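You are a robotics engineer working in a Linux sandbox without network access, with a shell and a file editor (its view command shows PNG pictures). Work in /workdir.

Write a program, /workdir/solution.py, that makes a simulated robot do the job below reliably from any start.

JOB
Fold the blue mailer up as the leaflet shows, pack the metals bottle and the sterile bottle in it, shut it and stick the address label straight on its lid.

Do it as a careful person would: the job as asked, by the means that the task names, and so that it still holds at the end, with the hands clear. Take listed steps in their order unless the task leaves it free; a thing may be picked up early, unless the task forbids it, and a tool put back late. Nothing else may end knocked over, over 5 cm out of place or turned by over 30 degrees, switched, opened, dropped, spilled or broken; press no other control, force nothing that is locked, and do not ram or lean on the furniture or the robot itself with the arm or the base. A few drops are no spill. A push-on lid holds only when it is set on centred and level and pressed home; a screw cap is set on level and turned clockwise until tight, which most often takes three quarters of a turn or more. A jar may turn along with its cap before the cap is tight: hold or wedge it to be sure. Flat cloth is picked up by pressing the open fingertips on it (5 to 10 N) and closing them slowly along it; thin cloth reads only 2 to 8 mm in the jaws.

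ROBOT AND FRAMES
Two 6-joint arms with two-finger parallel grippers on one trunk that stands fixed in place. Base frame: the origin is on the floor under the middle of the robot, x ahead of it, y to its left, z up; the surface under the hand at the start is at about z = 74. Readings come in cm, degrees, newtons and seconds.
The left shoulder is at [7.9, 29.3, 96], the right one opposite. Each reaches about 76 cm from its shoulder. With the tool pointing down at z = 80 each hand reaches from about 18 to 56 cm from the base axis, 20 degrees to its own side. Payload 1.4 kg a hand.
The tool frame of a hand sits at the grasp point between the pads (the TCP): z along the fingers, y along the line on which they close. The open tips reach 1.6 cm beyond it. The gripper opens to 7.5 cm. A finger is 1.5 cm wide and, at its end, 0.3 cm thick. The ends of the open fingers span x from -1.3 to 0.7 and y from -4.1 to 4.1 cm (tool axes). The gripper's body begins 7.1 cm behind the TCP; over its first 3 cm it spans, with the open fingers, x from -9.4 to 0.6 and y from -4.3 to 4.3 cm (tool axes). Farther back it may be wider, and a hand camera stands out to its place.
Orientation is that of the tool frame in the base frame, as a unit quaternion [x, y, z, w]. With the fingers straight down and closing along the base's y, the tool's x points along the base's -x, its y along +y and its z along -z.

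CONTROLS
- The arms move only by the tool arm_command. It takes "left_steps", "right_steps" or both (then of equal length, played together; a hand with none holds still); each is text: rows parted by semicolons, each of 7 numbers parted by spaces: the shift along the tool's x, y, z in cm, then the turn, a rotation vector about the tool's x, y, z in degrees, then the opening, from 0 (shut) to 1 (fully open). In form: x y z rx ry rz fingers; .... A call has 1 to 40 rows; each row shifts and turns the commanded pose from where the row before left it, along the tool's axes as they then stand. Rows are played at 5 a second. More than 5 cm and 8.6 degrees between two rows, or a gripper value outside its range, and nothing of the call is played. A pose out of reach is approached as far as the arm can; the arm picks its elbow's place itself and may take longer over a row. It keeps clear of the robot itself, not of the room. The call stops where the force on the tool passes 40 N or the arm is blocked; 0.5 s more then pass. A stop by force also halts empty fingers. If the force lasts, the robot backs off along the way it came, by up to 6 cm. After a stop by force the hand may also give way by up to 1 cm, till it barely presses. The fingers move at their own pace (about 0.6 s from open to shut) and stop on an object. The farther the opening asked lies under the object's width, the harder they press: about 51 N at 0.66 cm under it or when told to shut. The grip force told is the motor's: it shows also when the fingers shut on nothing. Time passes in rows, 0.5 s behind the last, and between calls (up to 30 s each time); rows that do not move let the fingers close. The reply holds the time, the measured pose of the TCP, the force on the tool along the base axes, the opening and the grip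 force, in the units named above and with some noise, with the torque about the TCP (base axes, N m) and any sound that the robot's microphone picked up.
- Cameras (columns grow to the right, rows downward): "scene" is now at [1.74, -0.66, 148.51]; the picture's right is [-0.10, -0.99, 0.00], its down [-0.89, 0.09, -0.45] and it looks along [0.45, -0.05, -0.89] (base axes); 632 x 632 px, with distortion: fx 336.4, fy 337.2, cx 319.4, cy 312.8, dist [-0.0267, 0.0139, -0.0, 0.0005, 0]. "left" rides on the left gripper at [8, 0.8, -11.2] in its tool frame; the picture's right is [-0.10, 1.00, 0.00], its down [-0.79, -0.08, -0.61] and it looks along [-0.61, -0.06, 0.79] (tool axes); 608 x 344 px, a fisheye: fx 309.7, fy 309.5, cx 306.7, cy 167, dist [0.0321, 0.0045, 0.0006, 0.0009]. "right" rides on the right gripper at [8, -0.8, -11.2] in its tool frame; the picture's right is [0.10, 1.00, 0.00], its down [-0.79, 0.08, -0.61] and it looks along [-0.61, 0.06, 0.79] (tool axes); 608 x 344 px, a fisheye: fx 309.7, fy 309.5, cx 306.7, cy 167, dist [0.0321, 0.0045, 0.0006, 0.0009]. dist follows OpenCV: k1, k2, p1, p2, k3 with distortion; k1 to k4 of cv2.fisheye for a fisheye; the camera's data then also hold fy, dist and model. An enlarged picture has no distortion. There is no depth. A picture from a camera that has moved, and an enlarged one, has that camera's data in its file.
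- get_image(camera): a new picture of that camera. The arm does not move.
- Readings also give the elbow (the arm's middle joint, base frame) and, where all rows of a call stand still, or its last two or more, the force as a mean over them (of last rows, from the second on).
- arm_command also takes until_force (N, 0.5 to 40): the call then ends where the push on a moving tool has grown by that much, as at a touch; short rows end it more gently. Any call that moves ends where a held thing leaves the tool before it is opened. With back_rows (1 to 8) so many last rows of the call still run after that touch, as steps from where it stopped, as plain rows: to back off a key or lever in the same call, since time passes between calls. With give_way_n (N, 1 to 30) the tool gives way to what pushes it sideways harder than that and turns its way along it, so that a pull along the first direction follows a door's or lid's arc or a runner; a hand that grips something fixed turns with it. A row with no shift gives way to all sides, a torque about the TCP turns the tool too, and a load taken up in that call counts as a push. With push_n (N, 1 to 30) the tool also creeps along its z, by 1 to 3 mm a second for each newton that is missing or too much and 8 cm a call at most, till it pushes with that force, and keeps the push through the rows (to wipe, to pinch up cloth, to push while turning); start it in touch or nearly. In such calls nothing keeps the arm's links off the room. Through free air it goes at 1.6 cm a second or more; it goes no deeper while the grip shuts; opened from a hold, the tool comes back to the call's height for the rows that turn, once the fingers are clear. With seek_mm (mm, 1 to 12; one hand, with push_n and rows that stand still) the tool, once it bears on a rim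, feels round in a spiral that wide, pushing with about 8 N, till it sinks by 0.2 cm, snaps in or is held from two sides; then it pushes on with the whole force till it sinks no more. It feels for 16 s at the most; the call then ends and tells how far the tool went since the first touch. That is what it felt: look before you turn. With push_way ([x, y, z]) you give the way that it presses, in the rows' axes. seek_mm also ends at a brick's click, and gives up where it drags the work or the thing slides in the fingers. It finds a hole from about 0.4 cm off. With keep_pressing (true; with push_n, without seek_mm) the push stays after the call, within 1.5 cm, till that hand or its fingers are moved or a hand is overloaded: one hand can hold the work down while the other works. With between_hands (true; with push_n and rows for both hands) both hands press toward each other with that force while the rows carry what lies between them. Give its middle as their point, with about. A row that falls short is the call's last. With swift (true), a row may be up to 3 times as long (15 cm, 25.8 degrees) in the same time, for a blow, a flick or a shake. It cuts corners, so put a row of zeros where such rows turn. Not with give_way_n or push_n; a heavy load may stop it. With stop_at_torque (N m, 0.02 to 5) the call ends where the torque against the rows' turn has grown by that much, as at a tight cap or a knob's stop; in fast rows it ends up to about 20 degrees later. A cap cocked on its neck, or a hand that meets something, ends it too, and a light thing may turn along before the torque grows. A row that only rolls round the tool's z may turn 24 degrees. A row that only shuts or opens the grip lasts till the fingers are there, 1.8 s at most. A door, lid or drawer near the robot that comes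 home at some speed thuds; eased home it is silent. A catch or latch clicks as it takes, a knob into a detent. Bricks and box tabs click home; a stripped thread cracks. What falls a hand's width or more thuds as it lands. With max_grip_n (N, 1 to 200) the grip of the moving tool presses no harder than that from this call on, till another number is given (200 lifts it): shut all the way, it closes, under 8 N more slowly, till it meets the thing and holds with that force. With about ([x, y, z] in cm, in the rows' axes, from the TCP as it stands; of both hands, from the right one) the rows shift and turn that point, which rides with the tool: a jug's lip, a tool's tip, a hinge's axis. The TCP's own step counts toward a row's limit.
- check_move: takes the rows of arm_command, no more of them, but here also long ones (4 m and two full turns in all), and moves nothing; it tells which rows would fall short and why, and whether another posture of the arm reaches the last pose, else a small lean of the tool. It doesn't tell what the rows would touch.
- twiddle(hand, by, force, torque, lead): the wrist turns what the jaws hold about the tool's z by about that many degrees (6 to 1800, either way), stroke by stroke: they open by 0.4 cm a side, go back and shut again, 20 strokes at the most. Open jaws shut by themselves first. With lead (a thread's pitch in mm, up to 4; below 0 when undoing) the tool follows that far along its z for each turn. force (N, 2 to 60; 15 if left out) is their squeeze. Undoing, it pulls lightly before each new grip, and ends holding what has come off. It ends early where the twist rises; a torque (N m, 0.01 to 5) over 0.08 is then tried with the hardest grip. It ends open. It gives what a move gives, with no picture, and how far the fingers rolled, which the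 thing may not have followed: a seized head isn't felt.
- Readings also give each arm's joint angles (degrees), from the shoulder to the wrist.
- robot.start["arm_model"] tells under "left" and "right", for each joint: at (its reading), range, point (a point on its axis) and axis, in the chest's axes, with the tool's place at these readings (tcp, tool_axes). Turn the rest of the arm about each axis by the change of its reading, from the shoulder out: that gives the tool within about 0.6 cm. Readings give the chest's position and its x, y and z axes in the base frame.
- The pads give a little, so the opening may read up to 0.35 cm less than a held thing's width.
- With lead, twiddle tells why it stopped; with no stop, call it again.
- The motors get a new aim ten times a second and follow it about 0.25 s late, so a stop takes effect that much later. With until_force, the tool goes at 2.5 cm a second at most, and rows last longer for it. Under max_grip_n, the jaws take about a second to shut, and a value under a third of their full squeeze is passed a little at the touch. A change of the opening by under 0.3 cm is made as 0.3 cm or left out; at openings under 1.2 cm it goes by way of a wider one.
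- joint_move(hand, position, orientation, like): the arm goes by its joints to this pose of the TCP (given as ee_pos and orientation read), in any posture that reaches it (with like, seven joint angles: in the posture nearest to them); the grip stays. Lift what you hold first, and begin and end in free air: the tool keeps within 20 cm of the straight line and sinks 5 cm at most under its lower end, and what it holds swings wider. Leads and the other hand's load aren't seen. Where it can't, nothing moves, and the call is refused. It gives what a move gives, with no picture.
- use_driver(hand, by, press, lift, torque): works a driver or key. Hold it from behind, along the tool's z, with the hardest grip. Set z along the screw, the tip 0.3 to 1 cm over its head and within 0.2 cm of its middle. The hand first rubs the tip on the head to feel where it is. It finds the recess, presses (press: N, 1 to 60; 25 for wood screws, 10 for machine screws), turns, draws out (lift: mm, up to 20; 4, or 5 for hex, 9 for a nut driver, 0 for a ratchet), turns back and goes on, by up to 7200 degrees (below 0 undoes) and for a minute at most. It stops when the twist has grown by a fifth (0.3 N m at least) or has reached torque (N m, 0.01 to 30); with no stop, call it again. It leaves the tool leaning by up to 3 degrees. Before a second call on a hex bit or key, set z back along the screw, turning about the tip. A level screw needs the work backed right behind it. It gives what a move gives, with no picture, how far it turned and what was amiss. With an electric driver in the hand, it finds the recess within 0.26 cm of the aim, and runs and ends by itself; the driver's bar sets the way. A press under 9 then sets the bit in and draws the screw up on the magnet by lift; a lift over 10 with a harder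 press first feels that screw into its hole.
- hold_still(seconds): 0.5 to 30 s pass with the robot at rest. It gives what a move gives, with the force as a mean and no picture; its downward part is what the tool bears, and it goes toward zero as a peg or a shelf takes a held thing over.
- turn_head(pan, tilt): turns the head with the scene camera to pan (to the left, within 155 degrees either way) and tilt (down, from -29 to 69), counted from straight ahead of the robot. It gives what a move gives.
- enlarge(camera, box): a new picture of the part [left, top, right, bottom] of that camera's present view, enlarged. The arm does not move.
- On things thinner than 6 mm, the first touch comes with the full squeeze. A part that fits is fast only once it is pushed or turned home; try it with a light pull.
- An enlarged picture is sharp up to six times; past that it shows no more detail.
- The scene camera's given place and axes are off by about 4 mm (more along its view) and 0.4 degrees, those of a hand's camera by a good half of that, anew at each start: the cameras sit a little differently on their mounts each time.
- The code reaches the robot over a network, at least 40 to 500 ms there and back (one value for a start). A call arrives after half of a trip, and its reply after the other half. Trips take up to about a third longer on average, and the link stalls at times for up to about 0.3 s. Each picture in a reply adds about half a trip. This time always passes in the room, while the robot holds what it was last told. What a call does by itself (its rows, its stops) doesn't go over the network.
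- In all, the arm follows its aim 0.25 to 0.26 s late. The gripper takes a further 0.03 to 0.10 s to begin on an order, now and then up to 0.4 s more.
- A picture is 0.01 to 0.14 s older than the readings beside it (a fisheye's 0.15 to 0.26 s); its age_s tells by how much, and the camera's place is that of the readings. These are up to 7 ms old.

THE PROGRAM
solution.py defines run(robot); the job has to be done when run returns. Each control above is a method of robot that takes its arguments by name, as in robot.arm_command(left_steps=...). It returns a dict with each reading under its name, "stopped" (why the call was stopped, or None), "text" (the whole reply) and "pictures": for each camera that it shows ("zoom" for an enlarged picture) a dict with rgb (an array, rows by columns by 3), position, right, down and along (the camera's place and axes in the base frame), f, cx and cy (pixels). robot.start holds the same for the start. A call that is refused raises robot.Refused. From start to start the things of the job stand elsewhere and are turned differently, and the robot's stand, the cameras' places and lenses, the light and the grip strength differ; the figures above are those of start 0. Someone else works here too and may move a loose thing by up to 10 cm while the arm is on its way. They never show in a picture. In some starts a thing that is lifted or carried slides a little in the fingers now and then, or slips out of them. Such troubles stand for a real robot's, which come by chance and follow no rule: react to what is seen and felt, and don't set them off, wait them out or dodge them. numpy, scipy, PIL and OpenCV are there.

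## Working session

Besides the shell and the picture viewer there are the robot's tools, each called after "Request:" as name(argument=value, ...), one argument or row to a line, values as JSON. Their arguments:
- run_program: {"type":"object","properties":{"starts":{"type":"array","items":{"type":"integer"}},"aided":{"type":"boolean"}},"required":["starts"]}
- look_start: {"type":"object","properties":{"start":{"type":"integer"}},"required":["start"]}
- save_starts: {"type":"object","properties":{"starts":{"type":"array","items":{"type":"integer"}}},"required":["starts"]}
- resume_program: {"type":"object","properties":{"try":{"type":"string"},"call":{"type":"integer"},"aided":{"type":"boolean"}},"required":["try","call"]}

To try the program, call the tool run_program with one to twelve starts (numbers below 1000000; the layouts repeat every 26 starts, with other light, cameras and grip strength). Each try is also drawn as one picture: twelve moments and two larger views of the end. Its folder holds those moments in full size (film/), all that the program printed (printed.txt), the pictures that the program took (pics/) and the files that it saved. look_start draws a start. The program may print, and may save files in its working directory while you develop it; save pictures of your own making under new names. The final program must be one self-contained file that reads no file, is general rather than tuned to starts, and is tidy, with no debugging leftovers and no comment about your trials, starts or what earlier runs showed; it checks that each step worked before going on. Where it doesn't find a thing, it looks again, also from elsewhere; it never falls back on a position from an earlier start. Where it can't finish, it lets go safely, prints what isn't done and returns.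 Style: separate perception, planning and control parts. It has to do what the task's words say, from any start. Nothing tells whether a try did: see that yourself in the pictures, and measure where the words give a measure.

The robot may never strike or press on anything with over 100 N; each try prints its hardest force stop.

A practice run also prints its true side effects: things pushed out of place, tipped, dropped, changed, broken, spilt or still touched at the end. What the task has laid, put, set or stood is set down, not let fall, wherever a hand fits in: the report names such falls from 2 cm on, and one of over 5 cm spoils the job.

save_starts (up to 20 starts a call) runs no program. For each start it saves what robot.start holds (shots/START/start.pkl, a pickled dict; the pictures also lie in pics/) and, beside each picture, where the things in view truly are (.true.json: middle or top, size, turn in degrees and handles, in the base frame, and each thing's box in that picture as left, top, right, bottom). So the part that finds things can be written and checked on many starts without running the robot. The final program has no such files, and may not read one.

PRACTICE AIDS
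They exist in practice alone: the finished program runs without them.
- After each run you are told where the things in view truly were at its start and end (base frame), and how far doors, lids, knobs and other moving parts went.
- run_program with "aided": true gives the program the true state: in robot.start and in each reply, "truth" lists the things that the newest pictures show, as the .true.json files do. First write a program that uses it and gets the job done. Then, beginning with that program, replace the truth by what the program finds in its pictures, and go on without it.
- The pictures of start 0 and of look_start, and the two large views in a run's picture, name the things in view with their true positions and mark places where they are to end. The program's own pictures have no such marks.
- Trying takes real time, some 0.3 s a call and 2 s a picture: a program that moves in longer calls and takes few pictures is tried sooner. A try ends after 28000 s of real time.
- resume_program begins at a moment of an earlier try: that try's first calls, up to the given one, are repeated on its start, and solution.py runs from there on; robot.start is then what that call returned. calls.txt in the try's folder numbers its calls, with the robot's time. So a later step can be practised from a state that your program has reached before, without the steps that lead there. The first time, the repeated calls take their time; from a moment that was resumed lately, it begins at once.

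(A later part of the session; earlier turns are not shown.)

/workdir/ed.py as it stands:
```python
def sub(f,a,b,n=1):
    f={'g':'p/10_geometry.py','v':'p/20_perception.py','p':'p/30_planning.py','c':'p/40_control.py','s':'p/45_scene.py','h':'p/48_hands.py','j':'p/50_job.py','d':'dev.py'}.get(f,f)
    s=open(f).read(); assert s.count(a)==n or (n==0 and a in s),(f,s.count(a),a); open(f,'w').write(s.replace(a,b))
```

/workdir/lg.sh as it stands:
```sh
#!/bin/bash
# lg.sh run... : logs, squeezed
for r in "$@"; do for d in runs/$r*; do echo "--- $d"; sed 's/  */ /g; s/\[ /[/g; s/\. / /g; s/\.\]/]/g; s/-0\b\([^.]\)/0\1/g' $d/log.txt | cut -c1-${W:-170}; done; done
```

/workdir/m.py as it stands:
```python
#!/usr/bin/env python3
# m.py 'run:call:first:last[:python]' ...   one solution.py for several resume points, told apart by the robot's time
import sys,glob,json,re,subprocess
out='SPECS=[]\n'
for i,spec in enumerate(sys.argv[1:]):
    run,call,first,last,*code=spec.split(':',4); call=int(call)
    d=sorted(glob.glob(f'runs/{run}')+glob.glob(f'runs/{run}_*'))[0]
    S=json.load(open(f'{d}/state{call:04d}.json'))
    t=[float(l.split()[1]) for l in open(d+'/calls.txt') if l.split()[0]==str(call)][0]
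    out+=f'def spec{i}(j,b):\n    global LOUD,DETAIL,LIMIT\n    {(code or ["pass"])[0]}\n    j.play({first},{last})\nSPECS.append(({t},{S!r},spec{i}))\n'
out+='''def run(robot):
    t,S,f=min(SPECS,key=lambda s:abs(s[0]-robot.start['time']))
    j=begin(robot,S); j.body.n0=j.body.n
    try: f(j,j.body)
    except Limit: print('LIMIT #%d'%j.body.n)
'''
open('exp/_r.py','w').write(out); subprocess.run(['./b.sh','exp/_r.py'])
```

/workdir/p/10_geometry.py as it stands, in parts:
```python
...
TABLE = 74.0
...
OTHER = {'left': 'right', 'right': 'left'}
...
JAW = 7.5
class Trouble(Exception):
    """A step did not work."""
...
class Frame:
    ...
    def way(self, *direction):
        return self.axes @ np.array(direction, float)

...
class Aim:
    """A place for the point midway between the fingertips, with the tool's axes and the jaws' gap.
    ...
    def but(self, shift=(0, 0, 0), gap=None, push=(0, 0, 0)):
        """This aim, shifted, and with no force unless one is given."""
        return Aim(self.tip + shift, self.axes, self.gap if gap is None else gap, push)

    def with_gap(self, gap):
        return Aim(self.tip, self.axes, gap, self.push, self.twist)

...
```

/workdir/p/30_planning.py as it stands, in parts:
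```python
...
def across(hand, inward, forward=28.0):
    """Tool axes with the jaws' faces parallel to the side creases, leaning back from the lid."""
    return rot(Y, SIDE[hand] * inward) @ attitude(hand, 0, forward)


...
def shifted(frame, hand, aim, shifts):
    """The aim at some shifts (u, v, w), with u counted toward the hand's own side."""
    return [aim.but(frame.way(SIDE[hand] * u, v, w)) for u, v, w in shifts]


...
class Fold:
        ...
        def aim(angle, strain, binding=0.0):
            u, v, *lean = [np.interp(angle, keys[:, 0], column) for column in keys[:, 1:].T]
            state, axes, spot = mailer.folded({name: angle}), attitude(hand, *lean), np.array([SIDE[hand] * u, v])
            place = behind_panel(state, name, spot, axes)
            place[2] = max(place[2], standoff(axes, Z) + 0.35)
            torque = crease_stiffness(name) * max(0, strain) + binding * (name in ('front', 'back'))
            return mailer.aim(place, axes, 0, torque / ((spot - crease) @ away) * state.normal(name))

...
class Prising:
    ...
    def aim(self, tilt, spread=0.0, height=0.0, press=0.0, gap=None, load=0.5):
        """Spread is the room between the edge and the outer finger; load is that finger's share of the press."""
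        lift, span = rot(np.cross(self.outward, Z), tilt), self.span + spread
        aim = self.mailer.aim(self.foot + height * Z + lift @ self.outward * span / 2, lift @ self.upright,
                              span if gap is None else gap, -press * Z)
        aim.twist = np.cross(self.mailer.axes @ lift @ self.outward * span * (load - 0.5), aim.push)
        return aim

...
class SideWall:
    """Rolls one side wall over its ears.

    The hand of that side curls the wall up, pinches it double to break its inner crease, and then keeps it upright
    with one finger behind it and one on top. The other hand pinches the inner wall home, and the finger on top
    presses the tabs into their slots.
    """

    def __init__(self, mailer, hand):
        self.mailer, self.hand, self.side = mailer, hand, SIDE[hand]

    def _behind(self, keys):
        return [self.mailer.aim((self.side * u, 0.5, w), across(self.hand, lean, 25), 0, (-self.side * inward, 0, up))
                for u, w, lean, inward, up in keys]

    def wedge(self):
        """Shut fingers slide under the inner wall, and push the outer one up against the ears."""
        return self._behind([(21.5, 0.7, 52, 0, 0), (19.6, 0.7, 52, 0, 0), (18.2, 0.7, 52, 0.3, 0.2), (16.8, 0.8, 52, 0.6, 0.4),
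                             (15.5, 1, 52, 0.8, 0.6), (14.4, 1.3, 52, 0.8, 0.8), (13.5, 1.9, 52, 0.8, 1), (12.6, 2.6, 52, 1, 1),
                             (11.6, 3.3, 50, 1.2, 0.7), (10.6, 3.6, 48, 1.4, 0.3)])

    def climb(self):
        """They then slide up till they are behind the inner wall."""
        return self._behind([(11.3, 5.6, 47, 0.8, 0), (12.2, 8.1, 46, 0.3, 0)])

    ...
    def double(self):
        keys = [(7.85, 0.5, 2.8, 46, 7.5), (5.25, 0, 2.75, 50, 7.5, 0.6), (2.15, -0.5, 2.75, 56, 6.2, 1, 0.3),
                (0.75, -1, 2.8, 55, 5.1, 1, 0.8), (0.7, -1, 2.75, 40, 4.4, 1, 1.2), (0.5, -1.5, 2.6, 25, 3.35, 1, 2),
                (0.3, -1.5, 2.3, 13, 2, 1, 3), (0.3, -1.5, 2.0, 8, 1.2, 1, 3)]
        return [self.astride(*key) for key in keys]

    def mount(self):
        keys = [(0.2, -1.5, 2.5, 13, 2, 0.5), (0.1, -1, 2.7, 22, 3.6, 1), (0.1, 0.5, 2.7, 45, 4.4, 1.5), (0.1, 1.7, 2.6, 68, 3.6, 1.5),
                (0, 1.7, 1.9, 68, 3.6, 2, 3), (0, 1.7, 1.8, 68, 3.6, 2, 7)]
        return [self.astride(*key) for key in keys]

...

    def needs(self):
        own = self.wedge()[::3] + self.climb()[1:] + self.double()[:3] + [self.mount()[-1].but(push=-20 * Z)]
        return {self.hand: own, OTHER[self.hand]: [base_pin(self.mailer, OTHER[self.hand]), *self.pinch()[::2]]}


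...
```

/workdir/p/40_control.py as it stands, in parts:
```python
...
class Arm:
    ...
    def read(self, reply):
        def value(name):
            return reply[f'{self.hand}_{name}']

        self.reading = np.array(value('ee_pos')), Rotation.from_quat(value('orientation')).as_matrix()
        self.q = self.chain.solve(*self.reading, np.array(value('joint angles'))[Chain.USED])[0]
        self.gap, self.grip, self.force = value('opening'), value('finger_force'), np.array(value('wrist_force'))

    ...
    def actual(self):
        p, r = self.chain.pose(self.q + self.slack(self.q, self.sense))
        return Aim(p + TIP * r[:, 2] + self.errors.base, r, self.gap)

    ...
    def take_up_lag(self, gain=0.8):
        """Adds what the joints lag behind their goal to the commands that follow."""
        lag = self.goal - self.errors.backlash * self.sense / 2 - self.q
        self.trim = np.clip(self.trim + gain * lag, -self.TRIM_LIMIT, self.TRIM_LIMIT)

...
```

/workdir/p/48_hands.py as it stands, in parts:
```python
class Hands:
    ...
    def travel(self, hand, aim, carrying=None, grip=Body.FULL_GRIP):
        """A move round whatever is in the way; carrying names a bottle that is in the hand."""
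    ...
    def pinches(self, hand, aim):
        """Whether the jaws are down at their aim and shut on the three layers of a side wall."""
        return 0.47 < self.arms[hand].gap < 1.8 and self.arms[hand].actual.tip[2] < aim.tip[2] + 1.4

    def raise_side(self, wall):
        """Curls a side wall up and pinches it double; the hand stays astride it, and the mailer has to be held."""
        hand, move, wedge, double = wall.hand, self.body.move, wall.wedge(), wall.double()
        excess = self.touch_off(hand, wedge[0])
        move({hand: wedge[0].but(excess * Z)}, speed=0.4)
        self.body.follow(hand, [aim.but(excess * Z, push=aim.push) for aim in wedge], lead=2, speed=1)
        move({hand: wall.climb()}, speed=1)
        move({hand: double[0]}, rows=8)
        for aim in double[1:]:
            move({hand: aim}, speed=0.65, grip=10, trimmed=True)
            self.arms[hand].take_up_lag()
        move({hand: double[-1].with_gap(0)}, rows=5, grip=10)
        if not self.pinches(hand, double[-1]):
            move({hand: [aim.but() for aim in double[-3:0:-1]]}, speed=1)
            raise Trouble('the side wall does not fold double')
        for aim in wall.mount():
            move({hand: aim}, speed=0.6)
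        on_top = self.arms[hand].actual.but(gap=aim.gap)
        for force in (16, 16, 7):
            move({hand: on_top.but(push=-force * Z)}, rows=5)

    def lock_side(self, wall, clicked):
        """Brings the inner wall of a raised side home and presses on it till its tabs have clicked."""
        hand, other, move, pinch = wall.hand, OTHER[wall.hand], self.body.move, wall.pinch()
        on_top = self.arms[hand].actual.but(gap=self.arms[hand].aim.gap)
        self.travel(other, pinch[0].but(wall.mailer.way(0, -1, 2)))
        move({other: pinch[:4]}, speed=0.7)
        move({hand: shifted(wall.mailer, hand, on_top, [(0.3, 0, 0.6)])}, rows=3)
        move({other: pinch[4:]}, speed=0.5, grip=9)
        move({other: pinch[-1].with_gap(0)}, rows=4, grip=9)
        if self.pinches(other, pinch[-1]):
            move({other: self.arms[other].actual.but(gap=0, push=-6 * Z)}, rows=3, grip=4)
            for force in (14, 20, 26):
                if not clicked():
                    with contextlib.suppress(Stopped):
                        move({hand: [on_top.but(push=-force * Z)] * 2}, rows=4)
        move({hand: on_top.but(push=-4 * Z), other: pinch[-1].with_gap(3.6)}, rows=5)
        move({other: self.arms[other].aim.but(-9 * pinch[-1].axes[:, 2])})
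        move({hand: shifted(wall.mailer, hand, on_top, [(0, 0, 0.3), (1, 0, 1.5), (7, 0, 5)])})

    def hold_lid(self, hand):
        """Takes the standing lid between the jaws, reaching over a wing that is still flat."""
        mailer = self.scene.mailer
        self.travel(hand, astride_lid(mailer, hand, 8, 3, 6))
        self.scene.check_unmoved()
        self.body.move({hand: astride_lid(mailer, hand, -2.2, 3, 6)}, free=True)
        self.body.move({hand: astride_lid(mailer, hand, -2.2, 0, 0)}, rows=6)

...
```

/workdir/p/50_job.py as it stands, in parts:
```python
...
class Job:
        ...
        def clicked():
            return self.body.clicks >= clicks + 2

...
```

```bash
cd /workdir; W=170 ./lg.sh 109 | sed -n 91,150p | cut -c1-150; sed -n 1,140p p/10_geometry.py
```

```text
 535 L[-15.3 0.5 0.9]0.0/43 F[-2 3 -3] R[4.3 -0.7 0.9]5.5/0 F[0 -1 22] | [0.3 0.7] 0 LI=73 LO=50 LT=36
 536 L[-13.6 0.6 1.9]0.0/43 F[-2 4 -2] R[4.3 -0.7 0.9]5.5/0 F[1 -2 22] | [0.3 0.7] 0 LI=73 LO=50 LT=36
 537 L[-11.4 0.4 3.2]0.0/43 F[-3 3 -3] R[4.2 -0.7 0.9]5.5/0 F[1 -3 22] | [0.3 0.7] 0 LI=73 LO=68 LT=36
 538 L[-10.5 0.5 3.5]0.0/44 F[-3 4 -2] R[4.2 -0.7 0.9]5.5/0 F[1 -2 23] | [0.3 0.7] 0 LI=73 LO=84 LT=36
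 539 L[-12.1 0.4 8.1]0.0/43 F[1 0 -3] R[4.2 -0.7 0.9]5.5/0 F[0 -1 24] | [0.3 0.7] 0 LI=73 LO=52 LT=36
 540 L[-14.9 0.5 5.5]7.5/0 F[3 -3 1] R[4.2 -0.7 0.9]5.5/0 F[2 -1 23] | [0.3 0.7] 0 LI=73 LO=52 LT=36
 541 L[-12.5 0.1 6.1]7.5/0 F[-2 2 -2] R[4.2 -0.7 0.9]5.5/0 F[1 -1 23] | [0.3 0.7] 0 LI=73 LO=52 LT=36
 542 L[-10.1 -0.6 5 ]6.3/0 F[-1 0 2] R[4.2 -0.7 0.9]5.5/0 F[1 -1 23] | [0.3 0.7] 0 LI=73 LO=52 LT=36
 543 L[-9.3 -0.9 4.8]5.1/0 F[-3 2 -2] R[4.2 -0.7 0.9]5.5/0 F[1 -1 24] | [0.3 0.7] 0 LI=73 LO=72 LT=36
 544 L[-8.8 -1 4 ]4.4/0 F[-3 3 -3] R[4.2 -0.7 0.9]5.5/0 F[0 -2 23] | [0.3 0.7] 0 LI=73 LO=76 LT=36
 545 L[-8.6 -1.3 3.4]3.2/0 F[-2 4 -1] R[4.2 -0.7 0.9]5.5/0 F[1 -1 23] | [0.3 0.7] 0 LI=85 LO=86 LT=41
 546 L[-8.9 -1.5 2.5]2.0/0 F[-1 3 0] R[4.2 -0.7 0.9]5.5/0 F[1 -1 23] | [0.3 0.7] 0 LI=107 LO=89 LT=47
 547 L[-9.2 -1.5 2.3]1.3/4 F[-1 0 6] R[4.2 -0.7 0.9]5.5/0 F[1 -1 22] | [0.3 0.7] 0 LI=117 LO=90 LT=50
 548 L[-9.3 -1.5 2.2]0.9/20 F[-1 -1 11] R[4.2 -0.7 0.9]5.5/0 F[0 -1 22] | [0.3 0.7] 0 LI=120 LO=90 LT=55
 549 L[-9 -1.8 2.5]2.0/1 F[1 1 -3] R[4.2 -0.7 0.9]5.5/0 F[0 -2 23] | [0.3 0.7] 0 LI=106 LO=89 LT=48
 550 L[-8.3 -1.4 3.2]3.6/1 F[0 -4 1] R[4.2 -0.7 0.9]5.5/0 F[0 -2 23] | [0.3 0.7] 0 LI=84 LO=88 LT=40
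 551 L[-8.4 0 3.9]4.2/0 F[0 -4 1] R[4.2 -0.7 0.9]5.5/0 F[1 -2 22] | [0.3 0.7] 0 LI=74 LO=90 LT=36
 552 L[-9.2 1.6 4.2]3.6/0 F[1 -4 1] R[4.2 -0.7 0.9]5.5/0 F[2 -1 23] | [0.3 0.7] 0 LI=74 LO=90 LT=36
 553 L[-9.3 1.6 3.5]3.7/4 F[-4 0 5] R[4.2 -0.7 0.9]5.5/0 F[1 0 22] | [0.3 0.7] 0 LI=76 LO=89 LT=45
 554 L[-9.3 1.7 3.4]3.7/6 F[-4 0 10] R[4.2 -0.6 0.9]5.5/0 F[0 -1 22] | [0.3 0.7] 0 LI=76 LO=88 LT=64
 555 L[-9.3 1.8 3.7]3.8/9 F[1 -1 18] R[4.2 -0.6 0.9]5.5/0 F[1 -1 23] | [0.3 0.7] 0 LI=72 LO=88 LT=69
 556 L[-9.3 1.8 3.7]3.8/10 F[1 0 19] R[4.2 -0.6 0.9]5.5/0 F[1 -1 22] | [0.3 0.7] 0 LI=70 LO=88 LT=71
 557 L[-9.3 1.7 3.4]3.7/3 F[-1 -1 4] R[4.2 -0.6 0.9]5.5/0 F[2 -2 24] | [0.3 0.7] 0 LI=68 LO=88 LT=69
 559 L[-9.3 1.7 3.4]3.7/2 F[0 -1 5] R[-8 -3.8 8.6]5.0/0 F[4 1 -2] | [0.3 0.7] 0 LI=69 LO=88 LT=68
 RESET 559 right [-1 1 -3.5 2.5 -1.8 1.9]
 561 L[-9.3 1.7 3.4]3.7/2 F[-1 1 4] R[-8.6 -2.6 3 ]3.6/1 F[9 -1 0] | [0.3 0.7] 0 LI=72 LO=88 LT=68
 562 L[-9.7 1.8 4.2]3.6/0 F[1 1 -2] R[-8.7 -2.6 3.1]3.6/0 F[7 -2 1] | [0.3 0.7] 0 LI=85 LO=87 LT=54
 563 L[-9.6 1.9 4.4]3.6/0 F[0 1 -2] R[-9.4 -2.2 2.5]1.4/1 F[8 0 1] | [0.3 0.7] -2 LI=113 LO=90 LT=57
 564 L[-9.6 1.9 4.4]3.6/0 F[0 1 -2] R[-9.4 -2.2 2.4]0.8/8 F[-1 1 6] | [0.5 0.7] -2 LI=121 LO=90 LT=58
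 565 L[-9.7 1.9 4.4]3.6/0 F[0 1 -1] R[-9.7 -2.2 2.8]0.8/49 F[-6 0 13] | [0.5 0.7] -2 LI=122 LO=90 LT=57
 566 L[-9.6 2.1 3.9]3.8/7 F[-1 0 17] R[-9.7 -2.2 2.7]0.8/8 F[-1 1 8] | [0.5 0.7] -2 LI=115 LO=90 LT=65
 567 L[-9.6 2.2 4.1]3.8/11 F[0 -1 24] R[-9.6 -2.2 2.6]0.8/8 F[-1 0 6] | [0.5 0.7] -2 LI=106 LO=90 LT=75
 SOUND 568 heard: click, click
 568 L[-9.5 2.2 4.3]3.8/12 F[-1 0 24] R[-9.6 -2.2 2.5]0.9/6 F[-2 0 8] | [0.5 0.7] -2 LI=93 LO=90 LT=88
 569 L[-9.5 2 3.4]3.6/1 F[-1 1 -1] R[-9.2 -2.3 1.8]3.6/0 F[7 1 1] | [0.5 0.7] -2 LI=88 LO=90 LT=92
 570 L[-9.5 1.9 3.4]3.6/0 F[-1 0 0] R[-9 -5.6 9.2]3.6/0 F[-4 1 -1] | [0.5 0.6] -2 LI=88 LO=90 LT=92
 571 L[-16.3 1.6 8.2]3.6/0 F[5 -3 1] R[-9.1 -5.6 9.3]3.6/0 F[-5 1 -1] | [0.5 0.6] -2 LI=88 LO=90 LT=92
 lock_side#558-571 left clicks 2
 look#574 (37.7 5.9 -110)d[-0.4 0.5]+0 ov0.96 LO=90 LT=92(3) LI=88(20) RBE=77(87)
 RESET 576 right [1.2 -2.1 -0.7 3.1 0.4 1.4]
 slide#574-584 4/4 -> [38 6 -90]
 look#587 (37.5 6.1 -99)d[-0.4 0.5]+0 ov0.97 RBE=77(87)
 prise#587-596 right 33
 RESET 597 right [-0.6 8.3 -4.6 6.8 1.3 -2.4]
 look#599 (38.4 7.0 -99)d[-0.4 0.6]+0 ov0.96 RBE=77(87) RT=1(-8) RI=0(11)
 prise#599-608 right 37
 RESET 609 right [-0.6 6.6 -4 5.5 0.5 -1.7]
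 look#611 (38.7 8.5 -98)d[-0.5 0.6]+0 ov0.96 RI=-0
 prise#611-620 right 37
 RESET 621 right [-0.1 4.3 -2.7 4.2 0.5 -1.4]
 look#623 (39.2 9.5 -97)d[-0.4 0.6]0 ov0.97 RT=-1(-8) RI=5(13)
 prise#623-632 right 37
 look#635 (39.5 10.4 -97)d[-0.4 0.6]0 ov0.96 RBE=77(87) RT=-1(-7) RI=10(17)
 642 L[-4.3 0.2 1.2]5.5/0 F[1 0 16] R[20.7 1 7.1]0.0/43 F[-1 1 3] | [0.4 0.5] -1 LI=88 LO=90 LT=91 RI=10
 RESET 642 right [-0.7 -0.6 -0.1 4.2 0.3 -1.7]
 644 L[-4.3 0.2 1.2]5.5/0 F[1 1 16] R[21.5 0.7 1.5]0.0/43 F[0 -1 3] | [0.4 0.5] -1 LI=88 LO=90 LT=91 RI=10
 645 L[-4.3 0.2 1.2]5.5/0 F[2 1 15] R[21.5 0.4 0.2]0.0/43 F[2 -3 8] | [0.4 0.5] -1 LI=88 LO=90 LT=91 RI=10
 646 L[-4.3 0.2 1.2]5.5/0 F[1 0 17] R[21.6 0.4 1.2]0.0/43 F[0 1 -4] | [0.4 0.5] -1 LI=88 LO=90 LT=91 RI=10
 647 L[-4.3 0.2 1.2]5.5/0 F[1 1 15] R[21.5 0.3 0.6]0.0/44 F[2 -1 2] | [0.4 0.5] -1 LI=88 LO=90 LT=91 RI=10
 648 L[-4.3 0.2 1.2]5.5/0 F[1 0 15] R[18.2 0.7 0.7]0.0/43 F[3 -1 2] | [0.3 0.4] -1 LI=88 LO=90 LT=91 RI=18 RO=3 RT=3
"""Folds a roll-end mailer, packs two bottles in it, shuts it and labels it.

The file has five parts: geometry and models, perception, planning, control, and the job itself.
Lengths are in cm, angles in degrees and forces in N. Places on the mailer are (u, v, w): u runs along the
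base to its right end, v from the front wall to the lid, and w upward.
"""
import contextlib
import dataclasses
import functools
import itertools

import cv2
import numpy as np
from scipy.ndimage import map_coordinates
from scipy.optimize import least_squares
from scipy.spatial.distance import cdist
from scipy.spatial.transform import Rotation

# ======================================================================================================
# Geometry and models
# ======================================================================================================

X, Y, Z = np.eye(3)
TABLE = 74.0
HANDS = ('left', 'right')
SIDE = {'left': -1, 'right': 1}
OTHER = {'left': 'right', 'right': 'left'}
TIP = 1.6
JAW = 7.5


class Trouble(Exception):
    """A step did not work."""


def unit(v):
    v = np.asarray(v, float)
    return v / np.linalg.norm(v)


def sin(degrees):
    return np.sin(np.radians(degrees))


def cos(degrees):
    return np.cos(np.radians(degrees))


def wrap(degrees, period=360.0):
    return (degrees + period / 2) % period - period / 2


def rot(axis, degrees):
    x, y, z = unit(axis)
    k = np.array([[0, -z, y], [z, 0, -x], [-y, x, 0]])
    return np.eye(3) + sin(degrees) * k + (1 - cos(degrees)) * k @ k


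def turn_of(rotvec):
    return Rotation.from_rotvec(np.radians(rotvec)).as_matrix()


def rotvec_of(matrix):
    return np.degrees(Rotation.from_matrix(matrix).as_rotvec())


def angle_about(axis, a, b):
    """The signed angle that turns a to b, seen along the axis."""
    return np.degrees(np.arctan2(axis @ np.cross(a, b), a @ b - (a @ axis) * (b @ axis)))


def attitude(hand, inward=0.0, forward=0.0, roll=0.0):
    """Tool axes in (u, v, w), mirrored for the two hands.

    With all angles zero the fingers point down, the jaws close along u and the camera faces the robot. Roll
    turns the camera to the hand's outer side; then the fingers swing toward the middle and toward the lid.
    """
    side = SIDE[hand]
    down = np.column_stack([-Y, -X, -Z])
    return rot(X, forward) @ rot(Y, side * inward) @ rot(Z, side * roll) @ down


def _mirrored(half):
    return half + [(-u, v) for u, v in half[::-1]]


def _panel_table():
    """Name -> (parent, a point of the crease, the flat direction away from the crease, outline).

    The base and the back wall have no parent: the blank rests on the crease between them, and may tip about it.
    """
    notch = [(-1.1, -10.3), (-.75, -9.5), (0, -9.2), (.75, -9.5), (1.1, -10.3)]
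    tuck = [(8.35, 20.64), (8.35, 22.9), (8.15, 23.8), (7.7, 24.5), (7.0, 24.95), (6.1, 25.1)]
    table = {
        'base': (None, (0, 5.3), (0, -1), _mirrored([(9.58, -5.3), (9.58, 5.3)])),
        'front': ('base', (0, -5.3), (0, -1), notch + _mirrored([(9.4, -10.3), (9.4, -5.3)])),
        'back': (None, (0, 5.3), (0, 1), _mirrored([(9.4, 5.3), (9.4, 10.3)])),
        'lid': ('back', (0, 10.3), (0, 1), _mirrored([(8.78, 10.3), (8.78, 20.64)])),
        'tuck': ('lid', (0, 20.64), (0, 1), _mirrored(tuck)),
    }
    ear = [(9.35, 5.45), (13.9, 5.45), (14.3, 5.9), (14.3, 8.6), (11.8, 10.05), (9.35, 10.15)]
    wing = [(8.76, 10.4), (10, 10.85), (11.5, 12.4), (12.95, 14.9), (12.95, 18.7), (8.76, 20.2)]
    for hand, s in SIDE.items():
        parts = {
            'front ear': ('front', 9.35, [(u, -v) for u, v in ear]),
            'back ear': ('back', 9.35, ear),
            'outer': ('base', 9.58, [(9.58, -5.4), (14.58, -5.4), (14.58, 5.4), (9.58, 5.4)]),
            'top': (hand + ' outer', 14.58, [(14.58, -5.1), (15.06, -5.1), (15.06, 5.1), (14.58, 5.1)]),
            'inner': (hand + ' top', 15.06, [(15.06, -5.1), (19.97, -4.8), (19.97, 4.8), (15.06, 5.1)]),
            'wing': ('lid', 8.76, wing),
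        }
        for name, (parent, crease, outline) in parts.items():
            table[hand + ' ' + name] = (parent, (s * crease, 0), (s, 0), [(s * u, v) for u, v in outline])
    return table


def _scatter(outline, step=1.0):
    """Points all over a flat outline."""
    corners = np.array(outline, np.float32)
    inside = [point for point in itertools.product(*map(np.arange, corners.min(0) + step / 2, corners.max(0), (step, step)))
              if cv2.pointPolygonTest(corners, tuple(map(float, point)), False) > 0]
    rim = [np.linspace(a, b, int(np.linalg.norm(b - a) / step) + 2) for a, b in zip(corners, np.roll(corners, -1, 0))]
    return np.vstack(rim + inside)


def _flat_picture():
    picture = np.full((800, 900), -1, np.int16)
    for number, panel in enumerate(PANELS.values()):
        cv2.fillPoly(picture, [np.round((np.array(panel[3]) + (22, 12)) * 20).astype(np.int32)], number)
    return picture


def panel_at(flat_points):
    """The number of the panel at each point (u, v) of the flat blank; -1 where there is no card."""
    column, row = np.clip(np.round((flat_points + (22, 12)) * 20), 0, (899, 799)).astype(int).T
    return FLAT_PICTURE[row, column]


def lineage(name):
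    """A panel and those on which it hangs."""
```

```bash
cd /workdir; sed -n 140,393p p/10_geometry.py | grep -n "class \|def " ; sed -n '/^class Aim/,/^class Frame/p' p/10_geometry.py; sed -n '/^class Frame/,/^class Mailer/p' p/10_geometry.py; grep -n "MOST_LEAD\|most_press" p/*.py; cat ed.py
```

```text
16:def grid(*ranges):
20:class Frame:
23:    def __init__(self, x, y, yaw):
29:    def pose(self):
32:    def way(self, *direction):
35:    def world(self, place):
38:    def local(self, point):
41:    def aim(self, place, axes, gap=None, push=(0, 0, 0)):
44:    def balls(self, places, radius):
49:class Mailer(Frame):
52:    def __init__(self, x, y, yaw, angles=None):
57:    def folded(self, angles):
60:    def moved(self, x, y, yaw):
63:    def resting_on(self, name):
68:    def frame(self, name):
78:    def on(self, name, u, v, inside=0.0):
83:    def normal(self, name):
86:    def placed(self, name, flat_points):
91:    def outline(self, name):
94:    def first_hit(self, eye, points):
106:    def cloud(self):
110:class Chain:
117:    def __init__(self, start, hand):
131:    def links(self, q):
142:    def pose(self, q):
145:    def jacobian(self, q):
149:    def closed_form(self, p, r):
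177:    def most_press(self, aim):
183:    def load(self, q):
194:    def solve(self, p, r, q):
208:class Errors:
219:    def __init__(self, values=USUAL):
224:    def slack(self, load, sense):
228:class Aim:
234:    def __init__(self, tip, axes, gap=None, push=(0, 0, 0), twist=(0, 0, 0)):
239:    def tcp(self):
242:    def but(self, shift=(0, 0, 0), gap=None, push=(0, 0, 0)):
246:    def with_gap(self, gap):
249:    def toward(self, other, part):
250:        def mix(name):
class Aim:
    """A place for the point midway between the fingertips, with the tool's axes and the jaws' gap.

    The tool is to exert the force push and, about that point, the torque twist (N cm).
    """

    def __init__(self, tip, axes, gap=None, push=(0, 0, 0), twist=(0, 0, 0)):
        self.tip, self.axes, self.gap = np.asarray(tip, float), axes, gap
        self.push, self.twist = np.asarray(push, float), np.asarray(twist, float)

    @property
    def tcp(self):
        return self.tip - TIP * self.axes[:, 2]

    def but(self, shift=(0, 0, 0), gap=None, push=(0, 0, 0)):
        """This aim, shifted, and with no force unless one is given."""
        return Aim(self.tip + shift, self.axes, self.gap if gap is None else gap, push)

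    def with_gap(self, gap):
        return Aim(self.tip, self.axes, gap, self.push, self.twist)

    def toward(self, other, part):
        def mix(name):
            return getattr(self, name) * (1 - part) + getattr(other, name) * part

        axes = self.axes @ turn_of(part * rotvec_of(self.axes.T @ other.axes))
        return Aim(mix('tip'), axes, mix('gap'), mix('push'), mix('twist'))
class Frame:
    """The place and heading of a thing on the table; places in it are (u, v, w), with w counted from the table."""

    def __init__(self, x, y, yaw):
        self.origin = np.array([x, y, TABLE])
        self.yaw = yaw
        self.axes = rot(Z, yaw)

    @property
    def pose(self):
        return np.array([*self.origin[:2], self.yaw])

    def way(self, *direction):
        return self.axes @ np.array(direction, float)

    def world(self, place):
        return self.origin + np.asarray(place, float) @ self.axes.T

    def local(self, point):
        return (np.asarray(point, float) - self.origin) @ self.axes

    def aim(self, place, axes, gap=None, push=(0, 0, 0)):
        return Aim(self.world(place), self.axes @ axes, gap, self.way(*push))

    def balls(self, places, radius):
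        """Balls (x, y, z, radius) round places of the frame."""
        return np.c_[self.world(places), np.full(len(places), radius)]


class Mailer(Frame):
p/10_geometry.py:254:    MOST_LEAD = 11.5
p/10_geometry.py:316:    def most_press(self, aim):
p/10_geometry.py:320:        return (self.MOST_LEAD - 1) / np.linalg.norm(jac[:3] @ (torque / self.STIFFNESS))
p/30_planning.py:221:            total += sum(max(0, -aim.push[2] - chains[hand].most_press(aim)) for aim in aims if aim.push[2] < -15)
p/40_control.py:68:            command = self.goal + lead / max(1, np.linalg.norm(jac[:3] @ np.radians(lead)) / Chain.MOST_LEAD)
def sub(f,a,b,n=1):
    f={'g':'p/10_geometry.py','v':'p/20_perception.py','p':'p/30_planning.py','c':'p/40_control.py','s':'p/45_scene.py','h':'p/48_hands.py','j':'p/50_job.py','d':'dev.py'}.get(f,f)
    s=open(f).read(); assert s.count(a)==n or (n==0 and a in s),(f,s.count(a),a); open(f,'w').write(s.replace(a,b))
```

```bash
cd /workdir; cp -r p p_109; cat > e2.py <<'EOF'
exec(open('ed.py').read())
sub('p','''    The hand of that side curls the wall up, pinches it double to break its inner crease, and then keeps it upright
    with one finger behind it and one on top. The other hand pinches the inner wall home, and the finger on top
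    presses the tabs into their slots.
''','''    The hand of that side curls the wall up and pinches it double to break its inner crease. The other hand takes
    the pinch over and lifts the wall a little, so that the first can squeeze it from top to foot till the tabs click.
''')
sub('p','''(0.1, 1.7, 2.6, 68, 3.6, 1.5),
                (0, 1.7, 1.9, 68, 3.6, 2, 3), (0, 1.7, 1.8, 68, 3.6, 2, 7)]''','''(0.1, 1.7, 2.6, 68, 3.6, 1.5)]''')
sub('p','''    def needs(self):
        own = self.wedge()[::3] + self.climb()[1:] + self.double()[:3] + [self.mount()[-1].but(push=-20 * Z)]
''','''    def clamp(self, middle):
        """Aims that lead the own hand's jaws over the top and under the foot of a lifted wall, and shut them."""
        axes = self.mailer.axes @ across(self.hand, 68, 22)
        down = -axes[:, 1] * np.sign(axes[2, 1])
        return [Aim(middle + depth * axes[:, 2] + low * down, axes, gap) for depth, low, gap in ((-2.6, 0.4, JAW), (2.2, 0.4, JAW), (2.2, 0, 0))]

    def needs(self):
        own = self.wedge()[::3] + self.climb()[1:] + self.double()[:3] + self.mount()[-1:]
''')
s=open('p/48_hands.py').read()
a=s.index("        for aim in double[1:]:\n"); b=s.index("    def hold_lid(")
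s=s[:a]+'''        for aim in double[1:]:
            move({hand: aim}, speed=0.65, grip=18, trimmed=True)
            self.arms[hand].take_up_lag()
        move({hand: double[-1].with_gap(0)}, rows=5, grip=18)
        if not self.pinches(hand, double[-1]):
            move({hand: [aim.but() for aim in double[-3:0:-1]]}, speed=1)
            raise Trouble('the side wall does not fold double')
        move({hand: wall.mount()}, speed=0.6)

    def lock_side(self, wall, clicked):
        """Brings the inner wall of a raised side home, and squeezes it down till its tabs have clicked."""
        hand, other, move, mailer = wall.hand, OTHER[wall.hand], self.body.move, wall.mailer
        pinch, holder = wall.pinch(), self.arms[other]
        self.travel(other, pinch[0].but(mailer.way(0, -1, 2)))
        move({other: pinch}, speed=0.6, grip=12)
        move({other: pinch[-1].with_gap(0)}, rows=4, grip=12)
        low = holder.actual
        if self.pinches(other, pinch[-1]):
            middle = low.tip + mailer.way(0, 3.6, TABLE + 2.65 - low.tip[2])
            move({hand: wall.clamp(middle + 3 * Z)[0], other: low.but(3 * Z, gap=0)}, speed=0.6, grip=12)
            before, inside, shut = wall.clamp(middle + holder.actual.tip - low.tip)
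            move({hand: [before, inside]}, speed=0.8)
            for grip in (32, 50):
                if not clicked():
                    move({hand: shut}, rows=8, grip=grip)
            move({hand: inside}, rows=4)
            move({hand: before}, speed=0.8)
            move({other: low.but(gap=0, push=-2 * Z)}, speed=0.6, grip=12)
        else:
            move({hand: shifted(mailer, hand, self.arms[hand].aim, [(4, 0, 3)])})
        move({other: holder.actual.but(gap=3.6)}, rows=4)
        move({other: holder.aim.but(-9 * holder.aim.axes[:, 2])})

'''+s[b:]
open('p/48_hands.py','w').write(s)
EOF
python3 e2.py; ./m.py "109_start7:635:5:5:DETAIL=('raise_side','lock_side'); j.on=('right outer','right top','right inner'); j.roll_sides=lambda:j.roll_side('right'); LIMIT=75" "109_start7:426:5:5:DETAIL=('raise_side','lock_side'); j.on=('left outer','left top','left inner'); j.roll_sides=lambda:j.roll_side('left'); LIMIT=75"; grep -n "^635 \|^426 " runs/109_start7/calls.txt | cut -c1-80
```

```text
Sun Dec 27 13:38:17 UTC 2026
426:426 962.3 s enlarge
635:635 1438.9 s enlarge
```

Request:
resume_program(
  try="109_start7",
  call=635,
  aided=true,
)

```text
start 7: the program ran to its end; ended at 1618 s after 79 calls; force stops 0; side effects: kit mailer is still touched; kit mailer left inner is still touched; picture: runs/110_start7/film.png
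truly, at the start (base frame, cm): blue mailer middle [38.0, 18.2, 74.1], turned -117.0 degrees; metals bottle middle [38.1, 41.3, 75.7], turned 1.0 degrees; blue mailer inside top [38.4, 18.0, 74.2], turned -117.0 degrees; sterile bottle middle [58.5, 34.8, 75.7], turned -59.0 degrees; address label middle [61.0, -19.4, 81.5], turned -125.0 degrees; blue mailer right inner wall middle [30.0, 2.6, 74.1], turned to 0.0 degrees (shut 90.0, open 0.0); blue mailer left front ear middle [36.5, 32.0, 74.1], turned to -0.0 degrees (shut 90.0, open 0.0); blue mailer right wall top middle [31.2, 5.0, 74.1], turned to 0.0 degrees (shut 90.0, open 0.0); blue mailer right outer wall middle [32.5, 7.4, 74.1], turned to 0.0 degrees (shut 90.0, open 0.0); blue mailer left wall top middle [44.8, 31.4, 74.1], turned to 0.0 degrees (shut 90.0, open 0.0); blue mailer right front ear middle [25.9, 11.3, 74.1], turned to -0.0 degrees (shut 90.0, open 0.0); blue mailer left inner wall middle [46.0, 33.8, 74.1], turned to 0.0 degrees (shut 90.0, open 0.0); blue mailer left outer wall middle [43.5, 28.9, 74.1], turned to 0.0 degrees (shut 90.0, open 0.0); blue mailer right back ear middle [39.5, 4.3, 74.1], turned to 0.0 degrees (shut 90.0, open 0.0); blue mailer front wall middle [31.1, 21.7, 74.1], turned to 0.0 degrees (shut 90.0, open 0.0); blue mailer left back ear middle [50.1, 25.0, 74.1], turned to 0.0 degrees (shut 90.0, open 0.0)
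truly, at the end (base frame, cm): blue mailer middle [39.8, 11.4, 74.1], turned -99.0 degrees; metals bottle middle [33.4, 51.2, 75.7], turned -60.0 degrees; blue mailer inside top [40.2, 11.4, 74.2], turned -99.0 degrees; sterile bottle middle [45.3, 51.4, 75.7], turned -90.0 degrees; address label middle [61.0, -19.4, 81.5], turned -125.0 degrees; blue mailer left inner wall middle [41.2, 20.4, 76.6], turned to 88.5 degrees (shut 90.0, open 0.0); blue mailer left front ear middle [38.3, 21.1, 76.4], turned to 89.5 degrees (shut 90.0, open 0.0); blue mailer left outer wall middle [41.3, 20.9, 76.6], turned to 89.5 degrees (shut 90.0, open 0.0); blue mailer right inner wall middle [37.1, -5.9, 74.5], turned to 9.8 degrees (shut 90.0, open 0.0); blue mailer front wall middle [34.6, 12.2, 76.6], turned to 91.0 degrees (shut 90.0, open 0.0); blue mailer left wall top middle [41.2, 20.7, 79.1], turned to 90.7 degrees (shut 90.0, open 0.0); blue mailer left back ear middle [44.3, 20.2, 76.5], turned to 89.4 degrees (shut 90.0, open 0.0); blue mailer back wall middle [45.1, 10.6, 76.6], turned to 88.4 degrees (shut 90.0, open 0.0); blue mailer right wall top middle [37.5, -3.2, 74.1], turned to -1.3 degrees (shut 90.0, open 0.0); blue mailer right outer wall middle [37.9, -0.5, 74.1], turned to 0.2 degrees (shut 90.0, open 0.0); blue mailer lid middle [45.3, 10.5, 84.3], turned to -0.2 degrees (shut 90.0, open 0.0)
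truly, parts that move: blue mailer right inner wall turns from 90 (shut) to 0 (open) degrees: 0 at the start, -0.3 to 10.3 on the way, 9.8 at the end; blue mailer left front ear turns from 90 (shut) to 0 (open) degrees: -0 at the start, -0 to 121.9 on the way, 89.5 at the end; blue mailer right wall top turns from 90 (shut) to 0 (open) degrees: 0 at the start, -4.5 to 1.4 on the way, -1.3 at the end; blue mailer right outer wall turns from 90 (shut) to 0 (open) degrees: 0 at the start, -0.4 to 0.9 on the way, 0.2 at the end; blue mailer left wall top turns from 90 (shut) to 0 (open) degrees: 0 at the start, -2.2 to 92.4 on the way, 90.7 at the end; blue mailer right front ear turns from 90 (shut) to 0 (open) degrees: -0 at the start, -33.5 to 152.3 on the way, 65.3 at the end; blue mailer left inner wall turns from 90 (shut) to 0 (open) degrees: 0 at the start, 0 to 126.6 on the way, 88.5 at the end; blue mailer left outer wall turns from 90 (shut) to 0 (open) degrees: 0 at the start, -0.2 to 95.4 on the way, 89.5 at the end
LIMIT #714
```

```bash
cd /workdir; W=170 ./lg.sh 110 | head -60
```

```text
--- runs/110_start7
== 5 rolling the side walls
 646 L[-4.2 0.2 1.2]5.5/0 F[0 0 16] R[21.5 0.3 6.1]0.0/43 F[-1 -1 2] | [0.4 0.5] -1 RI=10
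 647 L[-4.2 0.2 1.2]5.5/0 F[-1 0 14] R[21.4 0.7 1.7]0.0/43 F[-1 -1 3] | [0.4 0.5] 0 RI=10
 648 L[-4.2 0.2 1.2]5.5/0 F[0 2 13] R[21.5 0.7 0.2]0.0/43 F[5 -3 10] | [0.4 0.5] 0 RI=10
 649 L[-4.2 0.2 1.2]5.5/0 F[0 0 16] R[21.6 0.6 1.2]0.0/43 F[-2 1 -4] | [0.4 0.5] 0 RI=10
 650 L[-4.2 0.2 1.2]5.5/0 F[0 1 15] R[21.5 0.7 0.9]0.0/43 F[1 -1 3] | [0.4 0.5] 0 RI=10
 651 L[-4.4 0.1 1.2]5.5/0 F[1 0 16] R[18 1.1 0.8]0.0/43 F[1 0 3] | [0.2 0.5] 0 RI=9 RT=-2
 652 L[-4.4 0.1 1.2]5.5/0 F[0 1 16] R[15.5 0.2 1 ]0.0/43 F[1 -1 -4] | [0.2 0.5] 0 RI=10 RT=-2
 653 L[-4.4 0.1 1.2]5.5/0 F[0 0 16] R[13.3 0.7 2.1]0.0/43 F[1 -1 -3] | [0.2 0.5] 0 RI=10 RT=-2
 654 L[-4.4 0.1 1.2]5.5/0 F[0 0 17] R[11.5 0.3 3.3]0.0/43 F[1 0 -3] | [0.2 0.5] 0 RI=10 RT=-2
 655 L[-4.4 0.1 1.2]5.5/0 F[0 0 15] R[10.5 0.3 3.3]0.0/43 F[1 0 -4] | [0.2 0.5] 0 RI=10 RT=-2
 656 L[-4.4 0.1 1.2]5.5/0 F[0 0 17] R[12.2 0.1 7.9]0.0/43 F[0 -1 -3] | [0.2 0.5] 0 RI=10?
 657 L[-4.4 0.1 1.2]5.5/0 F[0 0 15] R[15 0.7 5.7]7.5/0 F[-1 1 2] | [0.2 0.5] 0 RI=10
 658 L[-4.4 0.1 1.2]5.5/0 F[-1 0 15] R[12.3 0.1 6.3]7.5/0 F[2 -2 2] | [0.2 0.5] 0 RI=10
 659 L[-4.4 0.1 1.2]5.5/0 F[-1 0 16] R[10.1 -0.5 5.3]6.2/0 F[2 -1 2] | [0.2 0.5] 0 RI=10?
 660 L[-4.4 0.1 1.2]5.5/0 F[0 0 17] R[9.5 -1.3 4.2]5.0/0 F[3 -2 3] | [0.2 0.5] 0 RI=10?
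 661 L[-4.4 0.1 1.2]5.5/0 F[0 0 16] R[9.1 -1.2 3.6]4.4/0 F[1 1 -3] | [0.2 0.5] 0 RI=10?
 662 L[-4.4 0.1 1.2]5.5/0 F[0 0 16] R[8.8 -1.7 3.3]3.5/0 F[4 -2 2] | [0.2 0.5] 0 RI=10?
 663 L[-4.4 0.1 1.2]5.5/0 F[-1 1 16] R[9.1 -1.8 2.4]2.0/0 F[3 -2 1] | [0.2 0.5] 0 RI=10?
 664 L[-4.4 0.1 1.2]5.5/0 F[0 0 16] R[9.3 -1.5 2 ]1.1/0 F[4 -2 0] | [0.2 0.5] 0 RI=10?
 665 L[-4.3 0.1 1.2]5.5/0 F[0 0 16] R[9.1 -1.5 2 ]0.5/19 F[-5 1 0] | [0.2 0.5] 0 RI=10?
 666 L[-4.3 0.1 1.2]5.5/0 F[0 0 16] R[12.8 -0.2 5.4]7.5/0 F[-3 2 -2] | [0.2 0.5] 1 RI=10
 !raise_side#645-666: the side wall does not fold double
 look#673 (39.4 11.1 -98)d[-0.5 0.6]+0 ov0.97 RBE=77(87)
 680 L[-4.4 0.1 1.1]5.5/0 F[2 -1 14] R[21.4 0.5 6.4]0.0/41 F[0 1 2] | [0.4 0.4] 0 RI=10
 681 L[-4.4 0.1 1.1]5.5/0 F[1 1 15] R[21.5 0.7 1.6]0.0/41 F[0 -2 3] | [0.4 0.4] 0 RI=10
 682 L[-4.4 0.1 1.1]5.5/0 F[2 1 13] R[21.5 0.4 0.2]0.0/42 F[3 -3 10] | [0.4 0.4] 0 RI=10
 683 L[-4.4 0.1 1.1]5.5/0 F[2 0 16] R[21.5 0.2 1.1]0.0/42 F[0 0 -3] | [0.4 0.4] 0 RI=10
 684 L[-4.4 0.1 1.1]5.5/0 F[2 1 15] R[21.5 0.5 0.6]0.0/42 F[0 -2 2] | [0.4 0.4] 0 RI=10
 685 L[-4.5 0.1 1.2]5.5/0 F[-1 0 14] R[19.5 0.7 0.2]0.0/42 F[9 -3 5] | [0.2 0.5] 0 RI=4 RT=-4
 686 L[-4.6 0 1.2]5.5/0 F[0 2 14] R[15.7 0.5 1.1]0.0/42 F[2 0 2] | [0 0.5] 0 RI=10
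 687 L[-4.6 0 1.2]5.5/0 F[0 1 15] R[12.9 0.5 2.3]0.0/42 F[1 0 -3] | [0 0.5] 0 RI=10
 688 L[-4.5 0 1.2]5.5/0 F[0 1 15] R[10.5 0.3 3.3]0.0/41 F[1 -1 -4] | [0 0.5] 0 RI=10
 689 L[-4.5 0 1.2]5.5/0 F[0 0 16] R[12.1 0.1 8.1]0.0/42 F[0 -1 -3] | [0 0.5] 0 RI=10?
 690 L[-4.5 0 1.2]5.5/0 F[1 1 16] R[14.8 0.5 5.7]7.5/0 F[0 -1 2] | [0 0.5] 0 RI=10
 691 L[-4.5 0 1.2]5.5/0 F[-1 0 15] R[12.3 0.1 6.1]7.5/0 F[2 -2 2] | [0 0.5] 0 RI=10
 692 L[-4.5 0 1.2]5.5/0 F[0 1 15] R[10.1 -0.6 5.3]6.2/0 F[3 -1 2] | [0 0.5] 0 RI=10
 693 L[-4.5 0 1.2]5.5/0 F[1 0 15] R[9.4 -1.4 4.3]5.2/0 F[3 -1 2] | [0 0.5] 0 RI=10?
 694 L[-4.5 0 1.2]5.5/0 F[0 1 16] R[9 -1 3.8]4.3/0 F[0 -1 -3] | [0 0.5] 0 RI=10?
 695 L[-4.5 0 1.2]5.5/0 F[1 0 14] R[8.9 -1.7 3 ]3.3/0 F[4 -3 2] | [0 0.5] 0 RI=10?
 696 L[-4.5 0 1.2]5.5/0 F[1 1 16] R[9.1 -1.7 2.4]2.1/0 F[4 -3 1] | [0 0.5] 0 RI=10?
 697 L[-4.5 0 1.2]5.5/0 F[0 2 16] R[9.3 -1.6 2.1]1.2/0 F[4 -3 1] | [0 0.5] 0 RI=10?
 698 L[-4.5 0 1.2]5.5/0 F[1 1 15] R[8.9 -1.6 1.9]0.5/17 F[1 -1 0] | [0.1 0.5] 0 RI=10?
 699 L[-4.5 0 1.1]5.5/0 F[1 0 15] R[12.8 -0.3 5.1]7.5/0 F[-2 1 -4] | [0.1 0.5] 0 RI=10
 !raise_side#679-699: the side wall does not fold double
 look#706 (39.4 12.0 -99)d[-0.4 0.6]+0 ov0.97 RFE=65(78) RBE=77(87)
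 713 L[-4.3 0.1 1.1]5.4/0 F[1 -1 17] R[21.5 0.4 6.3]0.0/40 F[-1 1 2] | [0.5 0.5] 0 RI=10
 714 L[-4.3 0.1 1.1]5.4/0 F[0 0 16] R[21.5 0.5 1.8]0.0/40 F[-1 -2 3] | [0.5 0.5] 0 RI=10
```

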